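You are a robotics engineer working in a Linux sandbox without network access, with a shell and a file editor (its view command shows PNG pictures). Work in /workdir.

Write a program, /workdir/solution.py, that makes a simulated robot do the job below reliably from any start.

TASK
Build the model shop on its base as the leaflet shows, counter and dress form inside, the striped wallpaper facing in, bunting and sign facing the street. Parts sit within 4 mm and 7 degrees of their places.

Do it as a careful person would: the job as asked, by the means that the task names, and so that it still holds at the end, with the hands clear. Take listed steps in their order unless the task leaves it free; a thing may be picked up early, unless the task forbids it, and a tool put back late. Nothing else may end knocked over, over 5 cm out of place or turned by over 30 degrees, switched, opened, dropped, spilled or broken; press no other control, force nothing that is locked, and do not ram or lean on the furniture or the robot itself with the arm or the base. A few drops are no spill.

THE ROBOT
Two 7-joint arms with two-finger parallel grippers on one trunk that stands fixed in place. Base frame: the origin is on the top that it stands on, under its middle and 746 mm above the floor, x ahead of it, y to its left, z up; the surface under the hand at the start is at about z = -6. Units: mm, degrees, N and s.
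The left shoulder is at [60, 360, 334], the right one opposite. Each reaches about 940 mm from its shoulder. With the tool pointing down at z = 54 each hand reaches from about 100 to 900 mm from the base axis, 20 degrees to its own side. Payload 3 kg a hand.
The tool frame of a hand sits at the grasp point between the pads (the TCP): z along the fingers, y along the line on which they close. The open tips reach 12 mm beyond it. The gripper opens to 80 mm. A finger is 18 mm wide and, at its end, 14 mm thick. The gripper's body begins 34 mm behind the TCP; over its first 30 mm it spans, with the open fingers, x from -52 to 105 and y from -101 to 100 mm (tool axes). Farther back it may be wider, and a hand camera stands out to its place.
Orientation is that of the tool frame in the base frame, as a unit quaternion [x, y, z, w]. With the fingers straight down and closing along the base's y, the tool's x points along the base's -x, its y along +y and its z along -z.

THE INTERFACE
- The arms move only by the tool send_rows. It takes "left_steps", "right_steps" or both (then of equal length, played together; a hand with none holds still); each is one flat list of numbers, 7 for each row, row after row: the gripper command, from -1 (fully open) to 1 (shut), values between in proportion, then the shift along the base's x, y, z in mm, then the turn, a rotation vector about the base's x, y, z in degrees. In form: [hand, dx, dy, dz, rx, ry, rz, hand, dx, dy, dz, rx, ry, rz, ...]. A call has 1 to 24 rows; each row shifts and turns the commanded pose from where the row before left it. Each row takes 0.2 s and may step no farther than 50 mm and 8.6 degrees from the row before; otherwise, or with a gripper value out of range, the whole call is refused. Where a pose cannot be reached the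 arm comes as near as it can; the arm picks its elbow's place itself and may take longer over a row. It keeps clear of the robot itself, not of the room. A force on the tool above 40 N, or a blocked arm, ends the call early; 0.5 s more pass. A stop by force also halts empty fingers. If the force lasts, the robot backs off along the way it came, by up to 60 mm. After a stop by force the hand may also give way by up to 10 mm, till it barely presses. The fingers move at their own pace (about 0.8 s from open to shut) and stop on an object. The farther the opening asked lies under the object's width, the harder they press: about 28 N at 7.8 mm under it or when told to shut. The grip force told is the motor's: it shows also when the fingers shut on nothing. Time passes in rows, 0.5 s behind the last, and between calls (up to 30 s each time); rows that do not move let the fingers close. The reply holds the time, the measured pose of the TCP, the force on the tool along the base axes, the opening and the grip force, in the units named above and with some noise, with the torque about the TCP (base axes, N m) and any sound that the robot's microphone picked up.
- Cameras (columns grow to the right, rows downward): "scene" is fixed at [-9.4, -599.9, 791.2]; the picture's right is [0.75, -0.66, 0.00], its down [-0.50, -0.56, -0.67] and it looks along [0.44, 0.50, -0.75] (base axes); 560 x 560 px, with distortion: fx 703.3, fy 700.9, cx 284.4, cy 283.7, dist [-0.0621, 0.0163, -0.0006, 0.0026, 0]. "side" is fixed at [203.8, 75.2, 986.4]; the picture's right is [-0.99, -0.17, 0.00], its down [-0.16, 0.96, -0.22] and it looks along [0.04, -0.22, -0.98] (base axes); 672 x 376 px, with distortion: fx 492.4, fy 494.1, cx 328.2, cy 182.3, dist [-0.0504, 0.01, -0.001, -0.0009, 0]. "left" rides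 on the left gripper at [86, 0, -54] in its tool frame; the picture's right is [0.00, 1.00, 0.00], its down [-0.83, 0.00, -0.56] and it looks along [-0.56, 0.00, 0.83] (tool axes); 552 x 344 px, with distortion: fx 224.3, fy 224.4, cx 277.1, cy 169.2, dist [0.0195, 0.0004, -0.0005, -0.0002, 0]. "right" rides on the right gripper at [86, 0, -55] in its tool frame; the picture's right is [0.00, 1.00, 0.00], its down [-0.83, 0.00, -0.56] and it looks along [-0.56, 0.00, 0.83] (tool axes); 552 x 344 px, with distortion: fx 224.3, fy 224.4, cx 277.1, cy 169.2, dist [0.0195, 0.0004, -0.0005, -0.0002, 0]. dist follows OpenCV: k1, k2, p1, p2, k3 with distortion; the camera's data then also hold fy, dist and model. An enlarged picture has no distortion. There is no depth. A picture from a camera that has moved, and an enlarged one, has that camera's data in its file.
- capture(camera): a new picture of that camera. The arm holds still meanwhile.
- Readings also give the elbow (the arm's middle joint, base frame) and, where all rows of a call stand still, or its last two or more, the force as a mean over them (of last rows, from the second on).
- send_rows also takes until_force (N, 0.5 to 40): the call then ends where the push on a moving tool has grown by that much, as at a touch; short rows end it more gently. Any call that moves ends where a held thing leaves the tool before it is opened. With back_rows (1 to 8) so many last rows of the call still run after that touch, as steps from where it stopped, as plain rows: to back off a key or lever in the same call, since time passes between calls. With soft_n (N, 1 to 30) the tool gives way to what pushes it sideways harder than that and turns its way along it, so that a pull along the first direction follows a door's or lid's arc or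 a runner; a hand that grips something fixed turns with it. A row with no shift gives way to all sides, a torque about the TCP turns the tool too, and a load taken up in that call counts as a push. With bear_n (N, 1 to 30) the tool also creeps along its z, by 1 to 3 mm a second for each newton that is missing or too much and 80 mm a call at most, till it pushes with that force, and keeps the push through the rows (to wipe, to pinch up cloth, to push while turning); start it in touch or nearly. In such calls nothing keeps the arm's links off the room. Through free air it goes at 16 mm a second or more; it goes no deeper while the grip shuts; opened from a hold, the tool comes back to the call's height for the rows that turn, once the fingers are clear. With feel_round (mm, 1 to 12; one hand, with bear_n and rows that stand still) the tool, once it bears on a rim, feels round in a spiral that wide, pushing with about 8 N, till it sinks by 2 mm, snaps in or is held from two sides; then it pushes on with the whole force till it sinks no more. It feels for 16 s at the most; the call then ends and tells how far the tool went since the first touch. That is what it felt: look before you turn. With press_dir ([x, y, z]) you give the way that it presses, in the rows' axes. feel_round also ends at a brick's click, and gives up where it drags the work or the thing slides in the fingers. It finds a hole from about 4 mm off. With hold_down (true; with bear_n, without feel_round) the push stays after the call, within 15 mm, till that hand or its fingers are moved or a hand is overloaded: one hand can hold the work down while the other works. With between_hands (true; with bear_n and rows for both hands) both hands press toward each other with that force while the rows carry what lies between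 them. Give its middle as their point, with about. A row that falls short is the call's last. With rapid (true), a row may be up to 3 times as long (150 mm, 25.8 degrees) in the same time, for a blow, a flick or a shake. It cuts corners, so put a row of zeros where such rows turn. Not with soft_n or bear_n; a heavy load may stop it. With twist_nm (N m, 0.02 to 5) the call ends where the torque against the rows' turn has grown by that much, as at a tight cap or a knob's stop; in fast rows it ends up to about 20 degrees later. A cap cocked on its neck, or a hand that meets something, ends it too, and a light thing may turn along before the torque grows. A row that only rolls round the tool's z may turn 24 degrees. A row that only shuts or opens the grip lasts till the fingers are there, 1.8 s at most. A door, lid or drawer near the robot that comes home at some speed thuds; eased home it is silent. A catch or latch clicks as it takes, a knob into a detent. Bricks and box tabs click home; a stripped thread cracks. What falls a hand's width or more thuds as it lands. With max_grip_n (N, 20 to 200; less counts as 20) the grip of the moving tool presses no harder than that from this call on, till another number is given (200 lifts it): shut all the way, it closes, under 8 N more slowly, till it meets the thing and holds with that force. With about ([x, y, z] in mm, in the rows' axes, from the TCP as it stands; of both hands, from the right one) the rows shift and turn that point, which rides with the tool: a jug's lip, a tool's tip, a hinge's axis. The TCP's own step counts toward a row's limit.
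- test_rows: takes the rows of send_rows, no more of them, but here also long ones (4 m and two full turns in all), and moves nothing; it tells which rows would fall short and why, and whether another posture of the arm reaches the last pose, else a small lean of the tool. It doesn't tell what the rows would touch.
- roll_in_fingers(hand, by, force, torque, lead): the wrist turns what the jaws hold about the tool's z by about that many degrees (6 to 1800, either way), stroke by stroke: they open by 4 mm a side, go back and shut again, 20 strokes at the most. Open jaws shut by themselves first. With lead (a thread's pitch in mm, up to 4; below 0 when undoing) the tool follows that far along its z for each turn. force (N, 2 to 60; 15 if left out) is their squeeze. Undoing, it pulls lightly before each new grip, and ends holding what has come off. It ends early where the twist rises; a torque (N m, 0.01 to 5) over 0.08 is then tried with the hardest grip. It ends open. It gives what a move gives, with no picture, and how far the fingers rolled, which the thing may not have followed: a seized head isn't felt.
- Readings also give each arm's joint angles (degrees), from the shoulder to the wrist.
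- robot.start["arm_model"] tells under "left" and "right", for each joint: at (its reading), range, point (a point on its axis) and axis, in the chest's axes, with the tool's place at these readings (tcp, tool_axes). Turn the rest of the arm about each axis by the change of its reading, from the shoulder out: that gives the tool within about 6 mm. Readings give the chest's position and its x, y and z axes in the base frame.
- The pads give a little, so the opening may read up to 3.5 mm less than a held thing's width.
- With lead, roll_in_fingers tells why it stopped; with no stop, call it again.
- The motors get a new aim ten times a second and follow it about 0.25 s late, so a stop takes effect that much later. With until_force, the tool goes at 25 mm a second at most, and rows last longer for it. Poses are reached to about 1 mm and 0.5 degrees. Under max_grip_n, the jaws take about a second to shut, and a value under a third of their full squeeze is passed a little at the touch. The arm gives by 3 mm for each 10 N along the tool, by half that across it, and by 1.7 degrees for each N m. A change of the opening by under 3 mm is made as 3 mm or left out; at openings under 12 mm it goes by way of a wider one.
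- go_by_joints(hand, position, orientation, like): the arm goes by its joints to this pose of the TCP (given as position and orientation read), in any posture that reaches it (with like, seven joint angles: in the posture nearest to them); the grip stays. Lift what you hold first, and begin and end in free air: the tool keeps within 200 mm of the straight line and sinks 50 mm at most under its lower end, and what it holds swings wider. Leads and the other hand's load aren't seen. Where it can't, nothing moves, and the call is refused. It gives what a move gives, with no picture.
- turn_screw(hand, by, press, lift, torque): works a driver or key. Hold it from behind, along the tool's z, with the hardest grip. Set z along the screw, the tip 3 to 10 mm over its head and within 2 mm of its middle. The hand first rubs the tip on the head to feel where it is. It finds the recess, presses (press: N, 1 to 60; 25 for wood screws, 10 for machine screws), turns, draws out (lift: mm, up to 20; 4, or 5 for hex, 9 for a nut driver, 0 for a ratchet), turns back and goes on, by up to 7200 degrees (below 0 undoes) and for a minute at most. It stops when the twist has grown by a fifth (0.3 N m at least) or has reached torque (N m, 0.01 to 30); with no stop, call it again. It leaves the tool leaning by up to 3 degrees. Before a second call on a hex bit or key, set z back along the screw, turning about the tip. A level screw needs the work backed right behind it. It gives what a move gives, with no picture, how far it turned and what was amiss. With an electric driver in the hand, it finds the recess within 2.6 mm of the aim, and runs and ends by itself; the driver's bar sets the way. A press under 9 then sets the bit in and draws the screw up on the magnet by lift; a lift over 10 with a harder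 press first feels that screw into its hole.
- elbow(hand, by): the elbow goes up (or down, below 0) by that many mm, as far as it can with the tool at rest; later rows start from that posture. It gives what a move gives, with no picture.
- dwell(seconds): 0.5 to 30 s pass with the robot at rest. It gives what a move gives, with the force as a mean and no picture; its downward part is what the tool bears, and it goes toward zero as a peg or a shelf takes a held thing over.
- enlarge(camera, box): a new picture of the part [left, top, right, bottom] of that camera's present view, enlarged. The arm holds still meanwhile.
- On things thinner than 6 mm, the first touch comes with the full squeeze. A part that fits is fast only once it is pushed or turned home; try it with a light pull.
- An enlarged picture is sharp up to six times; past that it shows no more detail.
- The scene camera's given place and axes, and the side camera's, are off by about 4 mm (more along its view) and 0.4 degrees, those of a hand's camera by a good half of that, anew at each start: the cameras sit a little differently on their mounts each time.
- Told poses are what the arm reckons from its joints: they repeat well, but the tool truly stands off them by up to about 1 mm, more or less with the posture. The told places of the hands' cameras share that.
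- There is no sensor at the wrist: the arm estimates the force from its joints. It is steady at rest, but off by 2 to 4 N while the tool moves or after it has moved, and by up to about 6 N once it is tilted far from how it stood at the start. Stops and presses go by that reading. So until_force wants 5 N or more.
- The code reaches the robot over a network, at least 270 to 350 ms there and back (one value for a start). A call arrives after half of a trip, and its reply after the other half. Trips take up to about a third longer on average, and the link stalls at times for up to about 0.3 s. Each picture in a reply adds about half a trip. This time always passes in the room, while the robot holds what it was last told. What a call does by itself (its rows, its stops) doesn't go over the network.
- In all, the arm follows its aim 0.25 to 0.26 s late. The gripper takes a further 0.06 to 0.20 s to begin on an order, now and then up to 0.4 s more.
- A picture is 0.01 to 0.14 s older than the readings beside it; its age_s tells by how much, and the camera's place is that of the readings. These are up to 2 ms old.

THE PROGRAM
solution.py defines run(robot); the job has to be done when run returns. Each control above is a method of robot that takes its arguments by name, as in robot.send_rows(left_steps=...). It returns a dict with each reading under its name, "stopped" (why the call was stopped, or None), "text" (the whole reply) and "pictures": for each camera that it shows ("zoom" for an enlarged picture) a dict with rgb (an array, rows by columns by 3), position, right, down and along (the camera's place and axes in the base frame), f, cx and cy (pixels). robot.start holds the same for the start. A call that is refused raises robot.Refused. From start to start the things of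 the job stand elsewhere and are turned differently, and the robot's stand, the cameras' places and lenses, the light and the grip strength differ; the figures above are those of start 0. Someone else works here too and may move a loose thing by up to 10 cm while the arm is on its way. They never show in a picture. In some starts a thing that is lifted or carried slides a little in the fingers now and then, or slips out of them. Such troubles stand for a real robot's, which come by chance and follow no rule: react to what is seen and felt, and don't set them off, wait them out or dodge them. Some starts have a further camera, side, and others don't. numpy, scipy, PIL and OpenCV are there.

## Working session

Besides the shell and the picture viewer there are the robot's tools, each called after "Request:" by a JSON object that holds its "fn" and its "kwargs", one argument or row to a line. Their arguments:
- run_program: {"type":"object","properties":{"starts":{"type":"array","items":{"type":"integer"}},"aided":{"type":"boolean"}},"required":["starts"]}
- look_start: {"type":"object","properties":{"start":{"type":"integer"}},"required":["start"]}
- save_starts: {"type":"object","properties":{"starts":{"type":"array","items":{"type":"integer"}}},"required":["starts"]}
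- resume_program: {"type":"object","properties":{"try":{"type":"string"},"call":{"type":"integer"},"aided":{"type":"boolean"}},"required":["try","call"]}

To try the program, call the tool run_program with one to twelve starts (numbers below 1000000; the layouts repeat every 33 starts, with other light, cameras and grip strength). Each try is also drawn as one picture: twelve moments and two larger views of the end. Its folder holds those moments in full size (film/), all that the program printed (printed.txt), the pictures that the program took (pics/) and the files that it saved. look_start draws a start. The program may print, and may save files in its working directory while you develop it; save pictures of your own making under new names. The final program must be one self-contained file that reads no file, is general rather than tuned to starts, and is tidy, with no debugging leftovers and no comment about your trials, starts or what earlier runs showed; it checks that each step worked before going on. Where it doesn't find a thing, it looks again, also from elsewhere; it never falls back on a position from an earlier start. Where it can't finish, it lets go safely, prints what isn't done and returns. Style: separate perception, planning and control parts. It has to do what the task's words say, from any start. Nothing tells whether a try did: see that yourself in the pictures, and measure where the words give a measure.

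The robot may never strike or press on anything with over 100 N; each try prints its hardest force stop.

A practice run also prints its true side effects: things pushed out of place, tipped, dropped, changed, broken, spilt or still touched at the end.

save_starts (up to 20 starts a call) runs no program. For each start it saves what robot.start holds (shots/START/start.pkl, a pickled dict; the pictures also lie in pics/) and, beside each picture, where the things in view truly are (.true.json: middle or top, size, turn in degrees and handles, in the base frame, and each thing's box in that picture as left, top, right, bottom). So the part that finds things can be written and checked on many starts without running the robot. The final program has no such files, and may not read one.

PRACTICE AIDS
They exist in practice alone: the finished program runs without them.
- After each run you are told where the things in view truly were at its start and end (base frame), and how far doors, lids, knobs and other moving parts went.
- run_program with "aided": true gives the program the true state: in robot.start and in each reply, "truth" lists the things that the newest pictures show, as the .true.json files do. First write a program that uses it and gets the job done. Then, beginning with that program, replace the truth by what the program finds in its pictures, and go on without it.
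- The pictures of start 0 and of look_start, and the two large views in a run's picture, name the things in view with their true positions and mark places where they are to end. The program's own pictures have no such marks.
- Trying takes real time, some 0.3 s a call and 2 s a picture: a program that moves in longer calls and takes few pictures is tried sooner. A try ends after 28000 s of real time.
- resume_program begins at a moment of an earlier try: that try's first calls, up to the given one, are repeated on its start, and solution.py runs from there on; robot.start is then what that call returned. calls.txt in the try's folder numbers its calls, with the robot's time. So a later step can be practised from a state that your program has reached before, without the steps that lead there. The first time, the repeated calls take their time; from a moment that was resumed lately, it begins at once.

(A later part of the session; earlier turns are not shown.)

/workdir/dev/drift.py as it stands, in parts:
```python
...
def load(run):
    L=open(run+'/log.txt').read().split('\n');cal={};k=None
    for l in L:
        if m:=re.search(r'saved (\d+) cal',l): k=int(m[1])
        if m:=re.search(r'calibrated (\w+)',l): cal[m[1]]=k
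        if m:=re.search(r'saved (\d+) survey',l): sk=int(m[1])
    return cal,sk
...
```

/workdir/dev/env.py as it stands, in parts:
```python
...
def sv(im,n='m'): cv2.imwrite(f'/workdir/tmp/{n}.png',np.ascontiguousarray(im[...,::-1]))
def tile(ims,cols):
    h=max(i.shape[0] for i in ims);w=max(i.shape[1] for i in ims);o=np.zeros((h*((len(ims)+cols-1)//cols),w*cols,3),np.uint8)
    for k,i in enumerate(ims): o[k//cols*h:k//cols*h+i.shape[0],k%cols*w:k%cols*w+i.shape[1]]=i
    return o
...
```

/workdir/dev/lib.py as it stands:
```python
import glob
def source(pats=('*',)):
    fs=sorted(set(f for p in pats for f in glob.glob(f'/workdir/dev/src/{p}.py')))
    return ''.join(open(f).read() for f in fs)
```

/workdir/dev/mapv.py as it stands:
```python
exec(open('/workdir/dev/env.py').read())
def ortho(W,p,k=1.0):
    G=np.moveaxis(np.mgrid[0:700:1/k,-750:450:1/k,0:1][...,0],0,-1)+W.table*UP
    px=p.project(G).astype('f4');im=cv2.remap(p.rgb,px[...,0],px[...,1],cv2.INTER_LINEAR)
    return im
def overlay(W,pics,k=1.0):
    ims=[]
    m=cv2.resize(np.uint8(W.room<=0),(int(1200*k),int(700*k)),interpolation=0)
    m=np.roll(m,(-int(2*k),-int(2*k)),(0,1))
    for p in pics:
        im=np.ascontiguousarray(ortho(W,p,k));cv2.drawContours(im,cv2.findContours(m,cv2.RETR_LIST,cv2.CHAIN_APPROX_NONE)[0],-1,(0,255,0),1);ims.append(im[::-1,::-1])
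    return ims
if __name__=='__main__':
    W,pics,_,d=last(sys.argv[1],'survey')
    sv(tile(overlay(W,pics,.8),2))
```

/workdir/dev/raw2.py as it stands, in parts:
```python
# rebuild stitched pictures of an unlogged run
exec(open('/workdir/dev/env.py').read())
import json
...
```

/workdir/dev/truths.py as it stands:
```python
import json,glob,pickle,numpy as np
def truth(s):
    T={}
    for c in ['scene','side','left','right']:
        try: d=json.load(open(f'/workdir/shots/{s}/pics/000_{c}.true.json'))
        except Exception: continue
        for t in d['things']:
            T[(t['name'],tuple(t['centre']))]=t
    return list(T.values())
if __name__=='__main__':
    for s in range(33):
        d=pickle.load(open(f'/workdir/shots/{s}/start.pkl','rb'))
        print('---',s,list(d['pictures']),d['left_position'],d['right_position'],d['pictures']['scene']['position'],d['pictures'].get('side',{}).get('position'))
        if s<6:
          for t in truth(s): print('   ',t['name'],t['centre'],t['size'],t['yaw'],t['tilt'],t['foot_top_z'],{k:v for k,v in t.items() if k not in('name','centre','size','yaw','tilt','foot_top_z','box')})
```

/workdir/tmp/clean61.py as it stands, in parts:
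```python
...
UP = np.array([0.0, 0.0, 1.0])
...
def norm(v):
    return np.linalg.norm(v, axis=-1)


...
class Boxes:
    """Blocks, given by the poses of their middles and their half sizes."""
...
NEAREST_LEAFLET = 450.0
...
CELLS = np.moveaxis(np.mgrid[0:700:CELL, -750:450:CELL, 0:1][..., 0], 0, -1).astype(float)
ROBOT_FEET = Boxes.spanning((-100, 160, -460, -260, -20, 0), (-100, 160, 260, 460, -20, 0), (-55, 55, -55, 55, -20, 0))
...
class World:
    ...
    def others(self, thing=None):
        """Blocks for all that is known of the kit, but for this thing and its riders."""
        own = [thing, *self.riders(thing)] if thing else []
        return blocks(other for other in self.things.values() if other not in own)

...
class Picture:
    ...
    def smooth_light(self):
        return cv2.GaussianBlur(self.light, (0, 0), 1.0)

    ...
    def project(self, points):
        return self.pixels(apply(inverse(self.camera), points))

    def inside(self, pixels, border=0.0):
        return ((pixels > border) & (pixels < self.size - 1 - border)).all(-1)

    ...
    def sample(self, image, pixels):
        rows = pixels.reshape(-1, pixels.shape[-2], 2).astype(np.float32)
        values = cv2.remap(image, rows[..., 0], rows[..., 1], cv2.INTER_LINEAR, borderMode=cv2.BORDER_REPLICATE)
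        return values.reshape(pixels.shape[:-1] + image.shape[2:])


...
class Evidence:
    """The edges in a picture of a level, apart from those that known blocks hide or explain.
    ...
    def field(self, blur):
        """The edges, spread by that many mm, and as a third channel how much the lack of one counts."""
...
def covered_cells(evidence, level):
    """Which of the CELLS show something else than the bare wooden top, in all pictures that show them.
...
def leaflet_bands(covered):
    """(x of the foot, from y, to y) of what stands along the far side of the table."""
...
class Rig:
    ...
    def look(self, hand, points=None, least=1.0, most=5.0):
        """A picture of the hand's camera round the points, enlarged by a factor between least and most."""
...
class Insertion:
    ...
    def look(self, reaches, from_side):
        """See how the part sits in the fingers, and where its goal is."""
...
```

View /workdir/tmp/m.png

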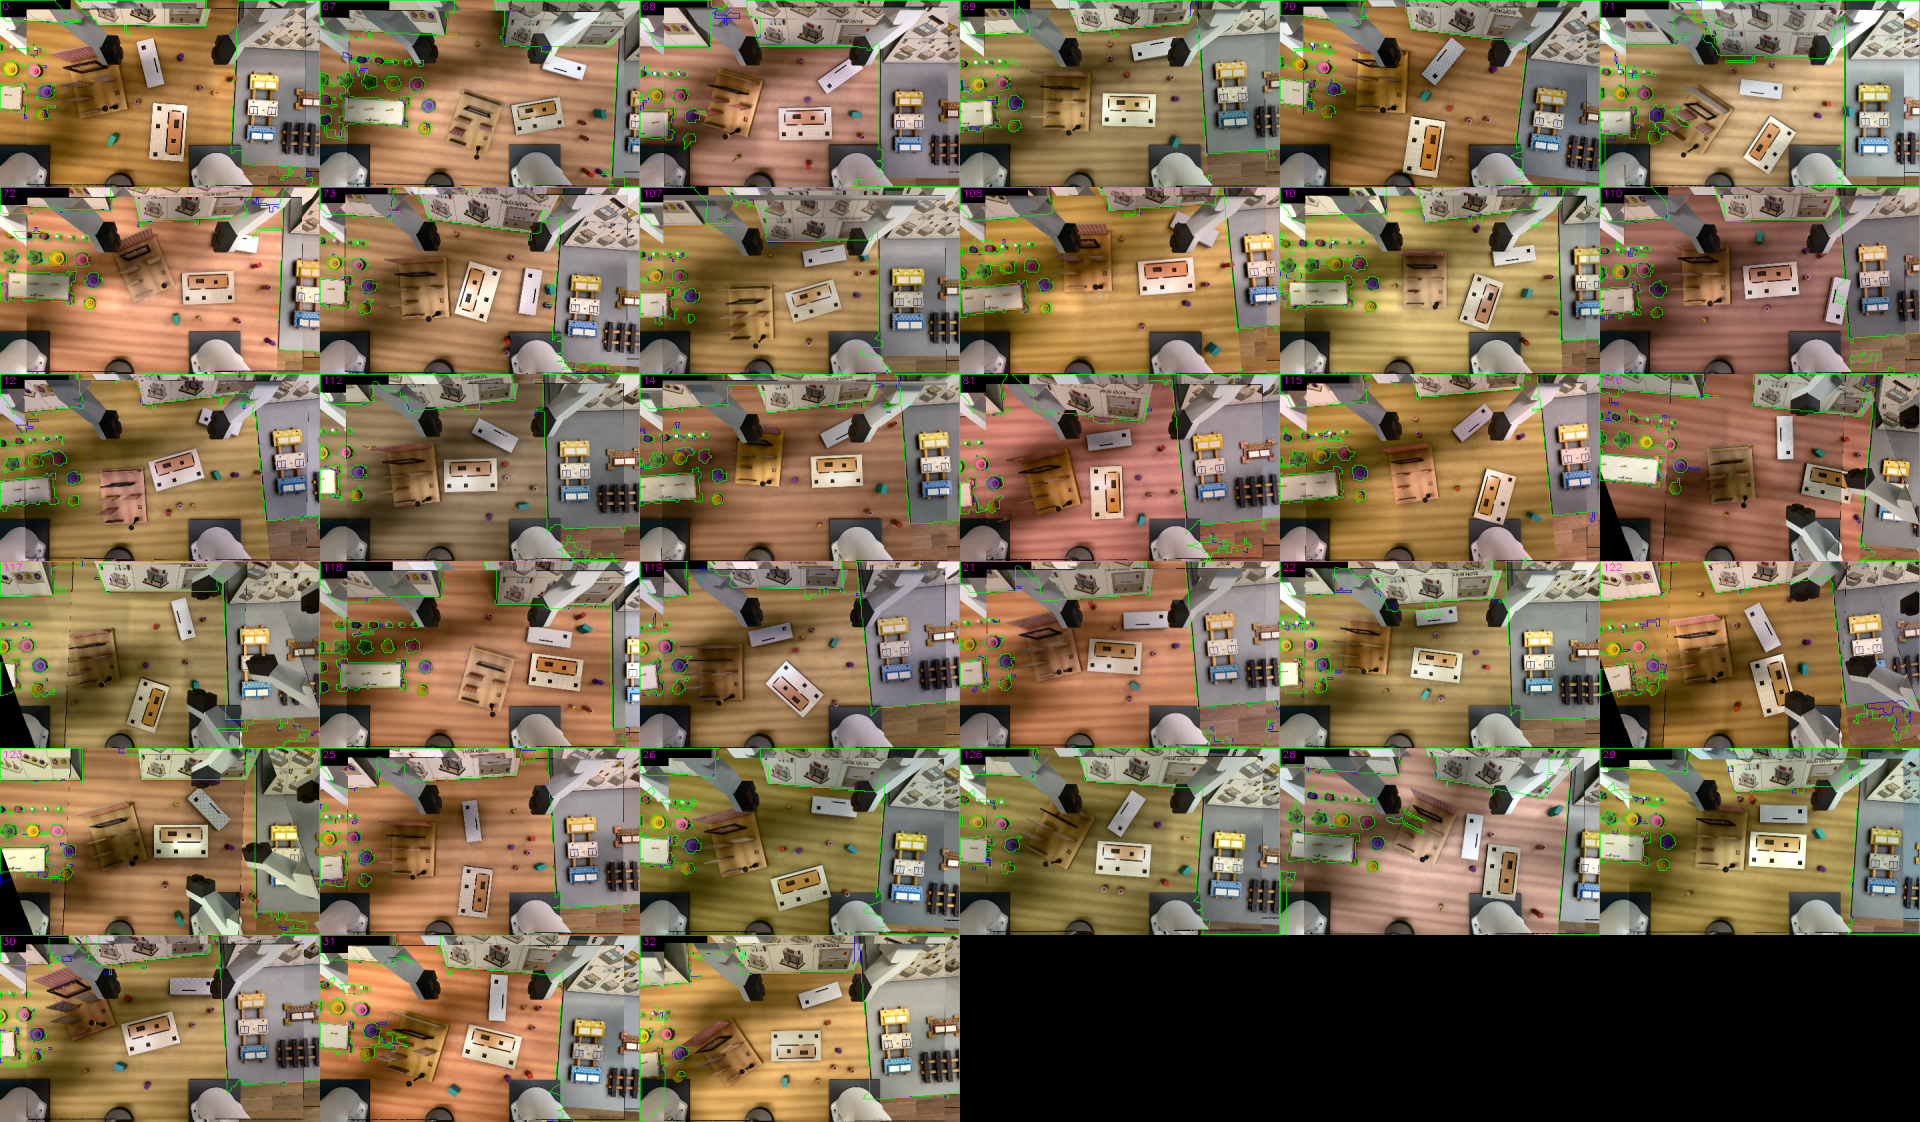

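```bash
cd /workdir && cat dev/src/50_plan.py
```

```text
# =============================================================================
# Planning: grasps
# =============================================================================

LEANS = (0, 12, -12, 22, -22, 30, -30, 40, -40, 50, -50, 58, -58)
PICK_SPARE = 14.0
TIGHT_SPARE = 6.0
RELEASE_SPARE = 8.0
EASY = 2.5
PINCH_LEANS = (0, 15, -15, 30, -30, 45, -45, 54, -54, 62, -62)
PINCH_POSES = np.array([[pose(ry=lean) @ pose(z=-PAD_MIDDLE - back) for back in (0, 3.5, 6, 7.8)]
                        for lean in PINCH_LEANS])
MEETING = np.array([370.0, -30.0, 290.0])
STANDOFF = 120.0


@dataclass
class Access:
    """A straight way to a tool pose: the other arm's posture, the own one above, and the shift back up to it."""
    cost: float
    hand: str
    rest: np.ndarray
    above: np.ndarray
    lift: np.ndarray

    @property
    def target(self):
        return shifted(tool_pose(self.hand, self.above), -self.lift)


@dataclass
class Plan:
    """How a part is taken, and perhaps how it gets to a goal. grip is the tool's pose in the part's frame."""
    cost: float
    grip: np.ndarray
    width: float
    pick: Access
    place: Access = None
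    goal: Goal = None
    turn: float = 0.0
    spare: float = PICK_SPARE


@dataclass
class Slide:
    """A thing's way over the table, the loose parts that stand in it, and the part by which it is drawn, if any."""
    thing: Thing
    way: np.ndarray
    blockers: list
    handle: Part = None


def cheapest_first(plans):
    return sorted(plans, key=lambda plan: plan.cost)


def grips(part, lean):
    """(price, tool pose in the part's frame, width) of the ways to take a part from above."""
    tips = 4.3 * np.cos(np.radians(lean)) + 5 * abs(np.sin(np.radians(lean))) + 4.5
    for (x, z, direction, width), side in itertools.product(part.pads, (-90, 90)):
        height = max(z * part.scale, part.entry * part.scale + tips + 2)
        grip = pose(x * part.scale, 0, height) @ tool_frame(direction + side, lean) @ pose(z=-PAD_MIDDLE)
        if tool_gap(part.box(), HAND_BODY, grip) > 4:
            yield (lean / 22) ** 2 + abs(x) / 25 + (width > 30) * 0.5, grip, width * part.scale


def pinches(part):
    """(middle, closing axis, width) of the places, in nominal measures, at which a fallen part may be pinched."""
    shape, (length, width), (x_axis, y_axis, z_axis) = part.shape, part.shape.half, np.eye(3)
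    for z in (TAB + 5, shape.top / 2, shape.top - 5) if shape.flat else (-2, 3, shape.top / 2, shape.top - 5):
        yield z * UP, x_axis, 2 * length
        for x in (0, length / 2, -length / 2, length - 5, 5 - length) if length > 15 else (0,):
            yield np.array([x, 0, z]), y_axis, 2 * width
    yield shape.top / 2 * UP, z_axis, shape.top
    beside_tab = shape.profile[0, 0] + 11 / part.scale
    for x in (-beside_tab, beside_tab) if shape.flat else ():
        yield np.array([x, 0, (shape.top + TAB) / 2]), z_axis, shape.top - TAB


def fallen_grips(part, floor, spare):
    """(price, tool pose in the part's frame, width) of the ways to take a part as it lies."""
    up, found = part.pose[2, :3], []
    for (middle, axis, width), side, aside in itertools.product(pinches(part), (1, -1), (0, 6, -6)):
        if width * part.scale < 77 and abs(axis @ up) < 0.8:
            frame, middle, width = np.eye(4), middle * part.scale, width * part.scale
            down = unit(axis * (axis @ up) - up)
            frame[:3] = np.c_[np.cross(side * axis, down), side * axis, down, middle]
            options = frame @ pose(aside) @ PINCH_POSES
            clear = ((tool_gap(floor, hand_boxes(width, spare), part.pose @ options) > 1.2)
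                     & (tool_gap(part.box(), HAND_BODY, options) > 4))
            price = norm(middle - part.box().poses[0, :3, 3]) / 25 + abs(aside) / 2
            found += [(price + (lean / 30) ** 2 + free.argmax() / 2, poses[free.argmax()], width)
                      for lean, poses, free in zip(PINCH_LEANS, options, clear)
                      if free.any() and apply(inverse(poses[free.argmax()]), middle)[2] < 12]
    return sorted(found, key=first)


def takeovers(part, held, width):
    """The grips from above that a second hand can come to while the first has this grip."""
    giver = hand_boxes(width, RELEASE_SPARE)
    giver = giver.moved(held) + giver.moved(held @ pose(z=-30)) + giver.moved(held @ pose(z=-60))
    for price, grip, width in (option for lean in LEANS[:7] for option in grips(part, lean)):
        taker, way = hand_boxes(width, PICK_SPARE), np.array([grip @ pose(z=-back) for back in (0, 25, 50)])
        gap = min(tool_gap(giver, taker, way).min(), tool_gap(giver, HAND_BODY, way).min() / 3)
        if gap > 3:
            yield price + 6 / gap, grip, width


def presses(part, lean):
    """(price, tool pose in the part's frame, width) of the ways to set the shut finger tips on a part as it lies."""
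    shape, fingers, block = part.shape, hand_boxes(0)[:FINGER_BLOCKS], part.box().moved(part.pose)
    lengths = shape.half[0] * np.array((0, -0.7, 0.7) if shape.half[0] > 20 else [0])
    heights = shape.top * np.array((0.5, 0.2, 0.85))
    heights = heights[np.interp(heights, shape.profile[:, 2], shape.profile[:, 0]) > 0.65 * shape.half[0]]
    edges = [(0, 0), (6, 0), (-6, 0), (0, 11), (0, -11)]
    for x, z, heading, edge in itertools.product(lengths, heights, range(0, 360, 30), edges):
        spot = part.at(x, 0, z)[:3, 3]
        tips = tool_frame(part.heading + heading, lean) @ pose(*edge, -9)
        options = np.array([shifted(tips, spot + rise * UP) for rise in range(0, 45, 3)])
        clear = tool_gap(block, fingers, options) > 1
        if clear.any():
            price = (lean / 15) ** 2 + norm(spot - part.middle) / 15 + 2 * any(edge)
            yield price, inverse(part.pose) @ options[clear.argmax()], 0


def view_pose(target, heading, lean, distance):
    """The tool's pose at which its camera looks at the target."""
    frame = tool_frame(heading, lean)
    camera = frame @ CAMERA_POSE
    return shifted(frame, target - camera[:3, 3] - distance * camera[:3, 2])


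def blindness(tool, foot, clutter):
    """0 where a hand's camera sees a part's foot well; more where it looks along the part, or is hidden."""
    eye = apply(tool, CAMERA_IN_TOOL)
    end_on = angle_between(eye - foot[:3, 3], foot[:3, 2]) < 24
    return 1.5 * end_on + 4 * clutter.hide(eye, apply(foot, [16 * UP]), 4)[0]


class Planner:
    """Plans views, grasps, slides and handovers in the world as it is known.

    mishaps lists (hand, tool pose) of the approaches that went wrong, so that others are tried.
    """

    def __init__(self, world):
        self.world, self.mishaps = world, []

    def view(self, hand, points, wishes, hiders, other_joints, near):
        """The posture that shows the points nearly as one of the wishes (heading, lean, distance) asks, or None."""
        space = Space(hand, self.world.clutter() + self.world.floor(), other_joints, hand_boxes(80))
        best = (np.inf, None)
        changes = itertools.product(np.arange(-45, 46, 22.5), (0, -17, 17, -34), (0, 50, 110, 200))
        changes = sorted((abs(c[0]) / 40 + abs(c[1]) / 15 + c[2] / 70, c) for c in changes)
        for (price, change), wish in itertools.product(changes, wishes):
            T = view_pose(points.mean(0), *np.add(wish, change))
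            hidden = hiders.hide(apply(T, CAMERA_IN_TOOL), points).mean()
            price += 6 * hidden
            own_side = hand == "left" or T[1, 3] < 200
            if price + 1 < best[0] and hidden < 0.75 and own_side and tool_gap(space.obstacles, space.bare, T) > 30:
                found = space.best_posture([T], near)
                if found and found[0] + price < best[0]:
                    best = found[0] + price, found[1]
        return best[1]

    def lift(self, foot):
        """The shift that takes a part from this pose to above everything near it, and away from the arms' feet."""
        height = max(50.0, self.world.table + 115 * self.world.base.scale + 20 - foot[2, 3])
        away = min((foot[:3, 3] - KEEP_OFF[:, :3]) * (1, 1, 0), key=norm)
        slants = norm(away) < 190 and foot[2, 3] < self.world.table + 3
        return height * (UP + 0.4 * slants * unit(away))

    def access(self, hand, poses, tool, lift, clutter, floor, most=np.inf, pressing=True):
        """The best way down to the first of the tool poses, on through them and up again, or None."""
        poses = np.reshape(poses, (-1, 4, 4))
        path = np.array([*(shifted(poses[0], up) for up in np.linspace(lift, 0, 7)), *poses[1:]])
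        fingers, body = tool[:FINGER_BLOCKS], tool[FINGER_BLOCKS:]
        headroom = self.world.headroom(body.moved(poses[0]).corners())
        if headroom < 1 or keep_off_gap(tool, poses).min() < 0 or tool_gap(floor + clutter, tool, poses).min() < 1.2:
            return None
        clearance = min(tool_gap(clutter, body, path).min(), 3 * tool_gap(clutter, fingers, path).min())
        price, best = (max(11 - clearance, 0) / 5) ** 2 + max(18 - headroom, 0) / 3, None
        price += 3 * sum(side == hand and norm((T - poses[0])[:3, 3]) < 15 and norm(turn_between(T, poses[0])) < 35
                         for side, T in self.mishaps)
        path = [path[0], path[4], *poses] + [shifted(poses[-1], lift)] * (len(poses) > 1)
        for k, rest in enumerate(RESTS[OTHER[hand]]):
            if clearance < 2.5 or price + 0.5 * k + 0.8 > (best.cost if best else most):
                break
            found = Space(hand, clutter + floor, rest, tool).best_posture(path, pressing=max(pressing, 0.04))
            if found and (best is None or found[0] + price + 0.5 * k < best.cost):
                best = Access(found[0] + price + 0.5 * k, hand, rest, found[1], lift)
        return best

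    def surroundings(self, part):
        """The clutter and the floor that a hand has to mind round this part."""
        return self.world.clutter([part] + [self.world.things[part.support]] * part.shape.round), self.world.floor()

    def grasp(self, hand, part, foot, grip, tool, around, most=np.inf):
        """The best access to a part whose foot is at this pose, or None."""
        price = 0 if part.shape.flat else blindness(foot @ grip, foot, around[0])
        found = self.access(hand, foot @ grip, tool, self.lift(foot), *around, most - price, foot is not part.pose)
        return found and replace(found, cost=found.cost + price)

    def plans(self, part, goal):
        """Ways to carry the part to the goal; the best first."""
        around, known, plans = self.surroundings(part), {}, []

        def access(hand, foot, grip, width, spare):
            key = (hand, spare, round(width), *((foot @ grip)[:3].round(2) + 0.0).ravel())
            if key not in known:
                known[key] = self.grasp(hand, part, foot, grip, hand_boxes(width, spare), around)
            return known[key]

        def endings(price, hand, grip, width, pick=None):
            places = {turn: access(hand, goal.pose(turn), grip, width, RELEASE_SPARE) for turn in goal.turns}
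            return cheapest_first(Plan(price + place.cost + travel((pick or place).above, place.above) / 400,
                                       grip, width, pick, place, goal, turn) for turn, place in places.items() if place)

        if hold := part.hold:
            from_above = hold.pose[2, 2] < -0.5 and abs(hold.pose[1, 2]) < 0.2
            return endings(0, hold.hand, inverse(hold.pose), hold.width) if from_above else []
        for lean in LEANS if part.tilt < 3 else ():
            for (price, grip, width), hand in itertools.product(grips(part, lean), OTHER):
                if len(plans) < 3 or cheapest_first(plans)[0].cost > price + 1.5:
                    if pick := access(hand, part.pose, grip, width, PICK_SPARE):
                        plans += endings(price + pick.cost, hand, grip, width, pick)[:1]
        return cheapest_first(plans)

    def reach_cost(self, part, foot, enough, most):
        """How awkward it is to hold the part at this pose; exact only between enough and most."""
        around, spare = self.surroundings(part), PICK_SPARE if foot is part.pose else RELEASE_SPARE
        for lean in LEANS:
            if most > max(enough, (lean / 22) ** 2):
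                for (price, grip, width), hand in itertools.product(grips(part, lean), OTHER):
                    tool = hand_boxes(width, spare)
                    found = most > enough and self.grasp(hand, part, foot, grip, tool, around, most - price)
                    most = min(most, price + found.cost) if found else most
        return most

    def hemmed_in(self):
        """The loose parts that would be hard to take up once the shop has grown."""
        world, hemmed = self.world.imagined(), []
        for part, original in zip(world.parts, self.world.parts):
            if part.loose:
                later = Planner(world).reach_cost(part, part.pose, 8, 20)
                if later > 8 and self.reach_cost(original, original.pose, 0, 20) < later - 2:
                    hemmed.append(original)
            part.pose = world.seated_pose(part)
        return hemmed

    def awkwardness(self, base_pose, most, aside=()):
        """How awkward the seats would be, all told, with the base at this pose and some parts set aside."""
        world = self.world.imagined()
        world.base.pose = base_pose
        steps, total = [], 0.0
        for part, original in zip(world.parts, self.world.parts):
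            steps.append((part, None if original in aside else part.pose))
            part.pose = world.seated_pose(part)
        for part, before in reversed(steps):
            if total < most and not part.placed:
                seat, part.pose = part.pose, before
                cost = Planner(world).reach_cost(part, seat, EASY, EASY + min(12, most - total))
                total += max(cost - EASY, 0) * (1.5 if part.berth else 1)
        return total

    def slides(self, thing, moves):
        """For each move (x, y, turn), the way with the fewest loose parts in it, or None."""
        world = self.world
        loose = [part for part in world.parts if part is not thing and part.loose]
        fixed = world.clutter([thing, *loose, *world.riders(thing)]) + world.boards(thing) + COLUMNS
        room = min(8.0, tool_gap(fixed, thing.box(), thing.pose) - 0.5)
        share, rim = np.linspace(0, 1, 11), thing.shape.rings[-1] * thing.scale
        for x, y, turn in moves:
            options = []
            for gone, turned in ((share, share), (np.minimum(2 * share, 1), np.maximum(2 * share - 1, 0))):
                way = np.array([slid(thing.pose, x * a, y * a, turn * b) for a, b in zip(gone, turned)])
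                bare = world.room_at(way[:, None, :3, 3] + rim @ way[:, :3, :3].swapaxes(1, 2)) > 0
                if tool_gap(fixed, thing.box(), way).min() > room and bare.sum(1).min() >= bare[0].sum():
                    gaps = [tool_gap(part.box().moved(part.pose), thing.box(), way) for part in loose]
                    options.append(Slide(thing, way, [part for part, gap in zip(loose, gaps)
                                                      if gap.min() < min(10, gap[0] - 0.5)]))
            yield min(options, key=lambda slide: len(slide.blockers), default=None)

    def base_slide(self):
        """A slide of the base, by a part seated in it, that brings the seats into easy reach; None if it needs none."""
        world, base = self.world, self.world.base
        handles = [world.things[name] for name in ("counter", "long wall", "roof") if world.things[name].placed]
        best, most = None, self.awkwardness(base.pose, 40) - 1
        if most < 2.5 or not handles:
            return None
        steps = np.arange(-200, 201, 25)
        moves = np.array(list(itertools.product(steps, steps, range(-120, 121, 15))))
        ends = np.array([slid(base.pose, *move) for move in moves])
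        elbow_room = (ends @ np.transpose([(-78, -190, 90, 1), (-18, -190, 90, 1), (60, -110, 60, 1),
                                           (-90, 50, 60, 1), (90, 50, 60, 1)]))[:, :3].swapaxes(1, 2)
        crowding = (np.maximum(180 - COLUMNS.distances(elbow_room).min(-1), 0) ** 2
                    + 2 * np.maximum(90 - world.backdrop.distances(elbow_room).min(-1), 0) ** 2).sum(1) / 6000
        effort = norm(moves) / 150 + np.maximum(norm(ends[:, :2, 3] - WORK_MIDDLE) - 150, 0) / 40
        order = np.argsort(crowding + effort)
        order = order[tool_gap(world.boards(base) + world.backdrop + COLUMNS, base.box(), ends[order]) > 3][:500]
        options = [(k, replace(slide, handle=handles[-1]), effort[k] + 0.8 * len(slide.blockers))
                   for k, slide in zip(order, self.slides(base, moves[order])) if slide]
        tried = []
        for k, slide, price in sorted(options, key=lambda option: crowding[option[0]] + option[2]):
            if len(tried) < 25 and price + 1.5 < most and all(norm(moves[k] - other) > 38 for other in tried):
                tried.append(moves[k])
                cost = price + self.awkwardness(ends[k], most - price, slide.blockers)
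                if cost < most - 0.2 and self.pulls(slide):
                    best, most = slide, cost
        return best

    def freeing_slide(self, part):
        """A slide that takes a loose part to where a hand can get round it, or at least out of its corner; or None."""
        if not self.pulls(Slide(part, part.pose[None], [other for other in self.world.parts if other.loose])):
            return None
        rolls = part.shape.round and part.tilt > 3
        ways = sorted(itertools.product((35, 60, 90, 120), range(0, 360, 30)),
                      key=lambda way: way[0] + rolls * abs(wrap(way[1], 180)))
        moves = [apply(pose(rz=part.heading + heading), (length, 0, 0)) for length, heading in ways]
        slides = sorted(filter(None, self.slides(part, moves)), key=lambda slide: len(slide.blockers))
        for slide in slides:
            world = self.world.imagined()
            for blocker in slide.blockers:
                world.things[blocker.name].pose = None
            moved, planner = world.things[part.name], Planner(world)
            moved.pose = slide.way[-3]
            plans = planner.rescues(moved) if part.tilt > 3 else planner.plans(moved, world.seat(moved))
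            if plans and self.pulls(slide):
                return slide
        tall = self.world.clutter([part]) + COLUMNS
        slides.sort(key=lambda slide: -tall.distances(slide.way[-1, :3, 3] + 60 * UP).min())
        return next((slide for slide in slides[:12] if not slide.blockers and self.pulls(slide)), None)

    def pulls(self, slide):
        """Plans that draw a thing along by a handle, or else with the finger tips on its top; the best first."""
        world, part, plans = self.world, slide.handle or slide.thing, []
        riders = [rider for rider in world.riders(slide.thing) if rider is not part]
        around = world.clutter([part, *slide.blockers, *riders]), world.floor()
        way, holds = slide.way @ inverse(slide.way[0]) @ part.pose, grips if slide.handle else presses
        for lean in LEANS:
            for (price, grip, width), hand in itertools.product(holds(part, lean), OTHER):
                spare = width and PICK_SPARE
                tool = hand_boxes(width, spare)
                if tool_gap(blocks(riders), tool, part.pose @ grip) > 1.2:
                    found = self.access(hand, way @ grip, tool, self.lift(part.pose), *around)
                    plans += [Plan(price + found.cost, grip, width, found, spare=spare)] if found else []
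            if len(plans) > 2:
                break
        return cheapest_first(plans)

    def free_spots(self, part, keep_free=Boxes.spanning()):
        """Places on the table, well apart, where the hands have room round the part; the best first."""
        world, chosen = self.world, []
        spots = np.array([(x, y, world.table) for x in range(130, 540, 15) for y in range(-480, 300, 15)])
        shop = Boxes.spanning((-85, 85, -50, 55, 0, 110)).moved(world.base.pose)
        tall = (world.clutter([part]) + COLUMNS + shop).distances(spots + 55 * UP).min(1)
        low = (world.clutter([part]) + world.boards() + ROBOT_FEET + keep_free).distances(spots + 10 * UP).min(1)
        low = np.minimum(low, world.room_at(spots))
        merit = np.minimum(tall, 130) + np.minimum(low, 120) - norm(spots[:, :2] - WORK_MIDDLE) / 6
        for k in np.argsort(-merit):
            if low[k] > 25 and len(chosen) < 6 and all(norm(spots[k] - other) > 70 for other in chosen):
                chosen.append(spots[k])
        return chosen

    def set_aside(self, part, keep_free=Boxes.spanning()):
        """Ways to stand the part on a free spot; the best first."""
        ways, taken = [], self.world.clutter([part]) + self.world.boards() + ROBOT_FEET + keep_free
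        for count, spot in enumerate(self.free_spots(part, keep_free)):
            if count < 2 or not ways:
                foot = pose(*spot, rz=yaw_of(part.pose))
                stood = {turn: replace(part, pose=foot @ pose(rz=turn)) for turn in range(0, 360, 30)}
                turns = [turn for turn, twin in stood.items()
                         if min(tool_gap(taken, part.box(), twin.pose), self.world.room_round(twin)) > 12]
                ways += self.plans(part, Goal(None, foot, tuple(turns)))[:3]
        return cheapest_first(ways)

    def lay_downs(self, part):
        """Ways to lay a held part on a free spot, tilted as it was taken up; the best first."""
        world, hold, grip, ways = self.world, part.hold, inverse(part.hold.pose), []
        clutter, floor, tool = world.clutter([part]), world.floor(), hand_boxes(hold.width, RELEASE_SPARE)
        for (rank, spot), turn in itertools.product(enumerate(self.free_spots(part)), range(0, 360, 30)):
            laid = replace(part, pose=pose(rz=turn) @ hold.taken)
            lowest = np.r_[laid.vertices(), tool.moved(laid.pose @ grip).corners(1.5)][:, 2].min()
            laid.pose = shifted(laid.pose, spot - (*laid.middle[:2], lowest))
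            room = min(tool_gap(clutter + world.boards() + ROBOT_FEET, part.box(), laid.pose), world.room_round(laid))
            if room > 5 and (rank < 2 or not ways):
                found = self.access(hold.hand, laid.pose @ grip, tool, self.lift(pose(*spot)), clutter, floor)
                ways += [replace(found, cost=found.cost + rank + 40 / room)] if found else []
        return cheapest_first(ways)

    def rescues(self, part):
        """Ways to take up a fallen part, best so that the other hand can take it over; the best first."""
        clutter, floor, plans = self.world.clutter([part]), self.world.floor(), []
        if part.shape.flat:
            clutter += part.box(rings=2).moved(part.pose)
        options = [(price + extra, grip, width, spare) for extra, spare in ((0, PICK_SPARE), (2, TIGHT_SPARE))
                   for price, grip, width in fallen_grips(part, floor, spare)]
        for price, grip, width, spare in sorted(options, key=first):
            if plans and price > cheapest_first(plans)[0].cost - 1.5:
                break
            tool, lift = part.pose @ grip, self.lift(pose(*part.middle[:2], part.corners()[:, 2].min()))
            lift = norm(lift) * unit(lift - tool[:3, 1] * (tool[:3, 1] @ lift))
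            ways = [self.access(hand, tool, hand_boxes(width, spare), lift, clutter, floor, pressing=part.lies_flat)
                    for hand in OTHER]
            if any(ways):
                price += min(map(first, takeovers(part, grip, width)), default=8)
                plans += [Plan(price + way.cost, grip, width, way, spare=spare) for way in ways if way]
        return cheapest_first(plans)

    def handovers(self, part):
        """Ways for the other hand to take over a held part, with a grip by which it can be set down."""
        world, hold = self.world, part.hold
        giver, taker, held = hold.hand, OTHER[hold.hand], inverse(hold.pose)
        obstacles = world.clutter([part]) + world.floor()
        giving = Space(giver, obstacles, RESTS[taker][0], hand_boxes(hold.width))
        inward = {"left": unit((0.2, -1, -0.7)), "right": unit((0.2, 1, -0.7))}
        poses = np.tile(pose(*MEETING), (1500, 1, 1))
        poses[:, :3, :3] = Rotation.random(len(poses), 0).as_matrix()
        poses = poses @ inverse(part.box().poses[0])
        plans = []
        for price, grip, width in sorted(takeovers(part, held, hold.width), key=first)[:12]:
            taking = Space(taker, obstacles, RESTS[giver][0], hand_boxes(width, PICK_SPARE))
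            ease = sum(T[:, :3, 2] @ inward[hand] + 0.3 * T[:, 2, 0]
                       for hand, T in ((giver, poses @ held), (taker, poses @ grip)))
            options = []
            for T in [part.pose, *poses[np.argsort(-ease)[:60:4]]]:
                give = giving.best_posture([T @ held, T @ held @ pose(z=-STANDOFF)])
                take = give and taking.best_posture([T @ grip @ pose(z=-STANDOFF), T @ grip])
                if take and Space(taker, obstacles, give[1], taking.bare).gap(take[1]) > 0:
                    options.append(Access(give[0] + take[0] + 2 * (T is not part.pose), taker, give[1], take[1],
                                          -STANDOFF * (T @ grip)[:3, 2]))
            if options:
                access = cheapest_first(options)[0]
                plans.append(Plan(price + access.cost + self.onward_cost(part, Hold(taker, inverse(grip), width)),
                                  grip, width, access))
        return cheapest_first(plans)

    def onward_cost(self, part, hold):
        """How awkward it would be to seat a part that is held like this."""
        world = self.world.imagined()
        twin = world.things[part.name]
        twin.hold = hold
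        for detour, goal in zip((0, 4), world.sockets(twin)):
            if plans := Planner(world).plans(twin, goal):
                return detour + min(plans[0].cost, 5)
        return 10 if part.berth else 5
```

```bash
cd /workdir && grep -n "headroom" dev/src/*.py; cat dev/src/80_job.py
```

```text
dev/src/20_world.py:175:    def headroom(self, points):
dev/src/50_plan.py:178:        headroom = self.world.headroom(body.moved(poses[0]).corners())
dev/src/50_plan.py:179:        if headroom < 1 or keep_off_gap(tool, poses).min() < 0 or tool_gap(floor + clutter, tool, poses).min() < 1.2:
dev/src/50_plan.py:182:        price, best = (max(11 - clearance, 0) / 5) ** 2 + max(18 - headroom, 0) / 3, None

# =============================================================================
# The job
# =============================================================================

ATTEMPTS = 10
AWKWARD = 9.0


class Builder:
    """Decides what to do next, and what to do when a step goes wrong."""

    def __init__(self, robot):
        self.rig, self.world = Rig(robot), World()
        self.planner = Planner(self.world)
        self.mover = Mover(self.rig, self.world)
        self.eyes = Eyes(self.rig, self.world, self.planner, self.mover)
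        self.hands = Hands(self.rig, self.world, self.planner, self.mover, self.eyes)

    def build(self):
        """Take the leaflet's steps in their order."""
        for hand in OTHER:
            self.mover.rise(hand, 380)
        self.insist(self.eyes.survey)
        parts = self.world.parts
        roof = parts.index(self.world.things["roof"])
        self.insist(self.fit, parts[0])
        with suppress(Trouble):
            self.insist(self.make_room)
        self.insist(self.empty_hands)
        for stage in (parts[:roof], parts[roof:]):
            for part in stage:
                self.insist(self.advance, part)
            self.insist(self.check, stage)

    def finish(self):
        """Set down what a hand still holds, and take the hands clear."""
        with suppress(Trouble):
            self.insist(self.empty_hands)
        for hand in OTHER:
            with suppress(Trouble):
                self.mover.park(hand)

    def insist(self, step, *arguments):
        """Take a step again and again, each time after seeing what stood in its way."""
        trouble = None
        for _ in range(ATTEMPTS):
            try:
                self.hands.withdraw()
                if isinstance(trouble, Lost) and not getattr(trouble.thing, "hold", None):
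                    self.eyes.search(trouble.thing)
                if isinstance(trouble, Blocked):
                    trouble.part.hold.setbacks += 1
                    self.eyes.inspect(trouble.part)
                step(*arguments)
                return
            except Trouble as caught:
                note("TROUBLE", caught)  #DBG
                trouble, access, self.hands.access = caught.with_traceback(None), self.hands.access, None
                if access and not isinstance(trouble, Dropped):
                    self.planner.mishaps.append((access.hand, access.target))
        raise trouble

    def choose(self, plans, part):
        if not plans:
            raise Trouble(f"no hand has a way to move the {part.name}")
        return plans[0]

    def carry(self, part, plans):
        """Bring a part to the goal of the best plan."""
        plan = self.choose(plans, part)
        note("====", part.name, plan.place.hand, plan.cost, "lean", np.degrees(np.arcsin(-plan.grip[2, 0])), "to", plan.goal.support and plan.goal.support.name)  #DBG
        if not part.hold:
            self.hands.pick(part, plan)
        HOOK("carry", self, part, plan)  #DBG
        self.hands.put(part, plan)

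    def slide(self, slide):
        """Clear a slide's way, slide the thing, and see where it and what it rubbed on have got to."""
        thing = slide.thing
        swept = Boxes(slide.way @ thing.box().poses, np.repeat(thing.box().halves, len(slide.way), 0))
        for part in slide.blockers:
            self.carry(part, self.planner.set_aside(part, swept))
        slide.blockers = []
        note("==== slide", thing.name, (slide.way[-1] - slide.way[0])[:2, 3], turn_between(slide.way[0], slide.way[-1])[2])  #DBG
        self.hands.slide(slide, self.choose(self.planner.pulls(slide), thing))
        for board in (self.world.base, self.world.rack):
            if board is not thing and tool_gap(blocks([board]), thing.box(), slide.way).min() < 3:
                self.eyes.search(board)
        self.eyes.search(thing)
        if norm(thing.corners() - thing.box().moved(slide.way[0]).corners()).max() < 8:
            raise Trouble(f"the {thing.name} does not slide")

    def stopovers(self, part):
        """Ways to set a part down where it can be taken anew."""
        return self.planner.plans(part, self.world.berth(part)) if part.berth else self.planner.set_aside(part)

    def advance(self, last):
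        """Seat the parts up to this one, and so again any earlier one that has come off."""
        parts = self.world.parts
        for part in parts[:parts.index(last) + 1]:
            if not (part.placed or part.hold):
                self.empty_hands()
            self.fit(part)

    def fit(self, part):
        """Seat a part: by way of a better place, or of the other hand, where it has to be taken differently."""
        bettered = False
        for _ in range(8):
            if part.placed:
                return
            plans = self.planner.plans(part, self.world.seat(part))
            awkward = not plans or plans[0].cost > AWKWARD or part.hold and part.hold.setbacks > 1
            if awkward and not (bettered or part.carrier) and (ways := self.stopovers(part)):
                self.carry(part, ways)
                bettered = True
            elif plans:
                self.carry(part, plans)
            elif part.hold:
                self.regrip(part)
            elif part.tilt < 3 and (slide := self.planner.base_slide()):
                self.slide(slide)
            else:
                self.rescue(part)
        raise Trouble(f"the {part.name} does not get to its seat")

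    def regrip(self, part):
        """Get a part out of a grip in which it cannot be stood up."""
        plans = self.planner.handovers(part)
        if plans and plans[0].cost < 2 * AWKWARD:
            note("==== handover", part.name, plans[0].pick.hand, plans[0].cost)  #DBG
            self.hands.hand_over(part, plans[0])
        else:
            note("==== rescue-lay", part.name)  #DBG
            self.hands.lay_down(part, self.choose(self.planner.lay_downs(part), part))
            self.eyes.search(part)

    def rescue(self, part):
        """Take up a part that cannot be taken as it should be, or draw it free where that fails."""
        plans = self.planner.rescues(part) if part.tilt > 3 or part.shape is not ROOF else []
        if part.loose and (not plans or part.fumbles > 2) and (slide := self.planner.freeing_slide(part)):
            part.fumbles = 0
            self.slide(slide)
        elif plans:
            note("==== rescue", part.name, plans[0].pick.hand, plans[0].cost, plans[0].width, plans[0].grip[:3, 3].round())  #DBG
            part.fumbles += 1
            self.hands.pick(part, plans[0])
            part.fumbles = 0
        else:
            note("NOWAY")  #DBG
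            raise Lost(part)

    def check(self, parts):
        """See that the parts are still seated, and seat again any that were found not to be."""
        self.advance(parts[-1])
        self.eyes.review(parts)

    def empty_hands(self):
        """Set down what the hands hold."""
        for part in filter(None, map(self.world.held, OTHER)):
            if ways := self.stopovers(part):
                self.carry(part, ways)
            else:
                self.hands.lay_down(part, self.choose(self.planner.lay_downs(part), part))

    def make_room(self):
        """Slide the base to where all seats are in reach, and clear away parts that the shop would hem in."""
        self.empty_hands()
        if slide := self.planner.base_slide():
            self.slide(slide)
        for part in self.planner.hemmed_in():
            if ways := self.planner.set_aside(part):
                self.carry(part, ways)


def run(robot):
    robot = Spy(robot)  #DBG
    builder = Builder(robot)
    try:
        builder.build()
    except Trouble as trouble:
        HOOK("stuck", builder.eyes, [])  #DBG
        missing = ", ".join(part.name for part in builder.world.parts if not part.placed)
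        print(f"Not done, since {trouble}. Not seated: {missing or 'none that is known of'}.")
    report(builder, robot)  #DBG
    builder.finish()
```

```bash
cd /workdir && cp -r dev/src dev/src_bak62 && cat > tmp/t.py <<'E'
import os;os.environ['OMP_NUM_THREADS']=os.environ['OPENBLAS_NUM_THREADS']='1'
exec(open('/workdir/dev/mapv.py').read().split("if __name__")[0])
SV=pickle.load(open('/workdir/dev/surveys.pkl','rb'))
os.makedirs('/workdir/tmp/cells',exist_ok=True)
for n in sorted(SV)[int(sys.argv[1])::2]:
    W,pics,_,d=look('/workdir/'+SV[n])
    known = W.others() + ROBOT_FEET
    known = Boxes(known.poses, known.halves + 3)
    ev = [Evidence(p, W.table, known) for p in pics];L=[]
    for view in ev:
        picture = view.picture
        pixels = picture.project(CELLS + W.table * UP)
        edges = picture.sample(view.field(2.0), pixels)
        shown = picture.inside(pixels) & (edges[..., 2] > 0.99)
        shade = np.log(picture.sample(picture.smooth_light(), pixels) + 0.01)
        L.append((shown,shade,norm(edges[...,:2])))
    ims=[ortho(W,p,.6) for p in pics];im=np.zeros_like(ims[0])
    for o,l in zip(ims,L):
        m=cv2.resize(np.uint8(l[0]),o.shape[1::-1],interpolation=0)>0;im[m]=o[m]
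    pickle.dump((L,covered_cells(ev,W.table),im),open(f'/workdir/tmp/cells/{n}.pkl','wb'))
E
(python3 tmp/t.py 0 & python3 tmp/t.py 1; wait); ls tmp/cells | wc -l
```

```text
60
```

```bash
cd /workdir && cat > tmp/t2.py <<'E'
exec(open('/workdir/dev/env.py').read())
def plain_cells(L,covered):
    seen,rough=False,False
    for shown,shade,e in L: seen,rough=seen|shown,rough|shown&(e>0.2)
    plain=ndimage.binary_opening(seen&~rough&covered,np.ones((2,2)))
    return ndimage.binary_propagation(plain&(CELLS[...,0]<NEAREST_LEAFLET-50),mask=plain)
ims=[]
for n in sorted(int(f[:-4]) for f in os.listdir('tmp/cells')):
    L,cov,im=pickle.load(open(f'tmp/cells/{n}.pkl','rb'));im=np.ascontiguousarray(im)
    P=plain_cells(L,cov)
    m=cv2.resize(np.uint8(P),im.shape[1::-1],interpolation=0)>0;im[m]=im[m]*.75+np.array((0,60,0))
    for c,col in((cov,(255,0,0)),(cov&~P,(0,0,255))):
        for x,a,b in leaflet_bands(c)[:-2]: cv2.line(im,(int((a+750)*.6),int(x*.6)),(int((b+750)*.6),int(x*.6)),col,1)
    a=np.ascontiguousarray(im[::-1,::-1][:190,-230:] if sys.argv[1]=='r' else im[::-1,::-1][:190,:-230]);cv2.putText(a,str(n),(3,184),0,.5,(255,0,255),1);ims.append(a)
sv(tile(ims,8 if sys.argv[1]=='r' else 4))
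E
python3 tmp/t2.py r
```

```text
(no output)
```

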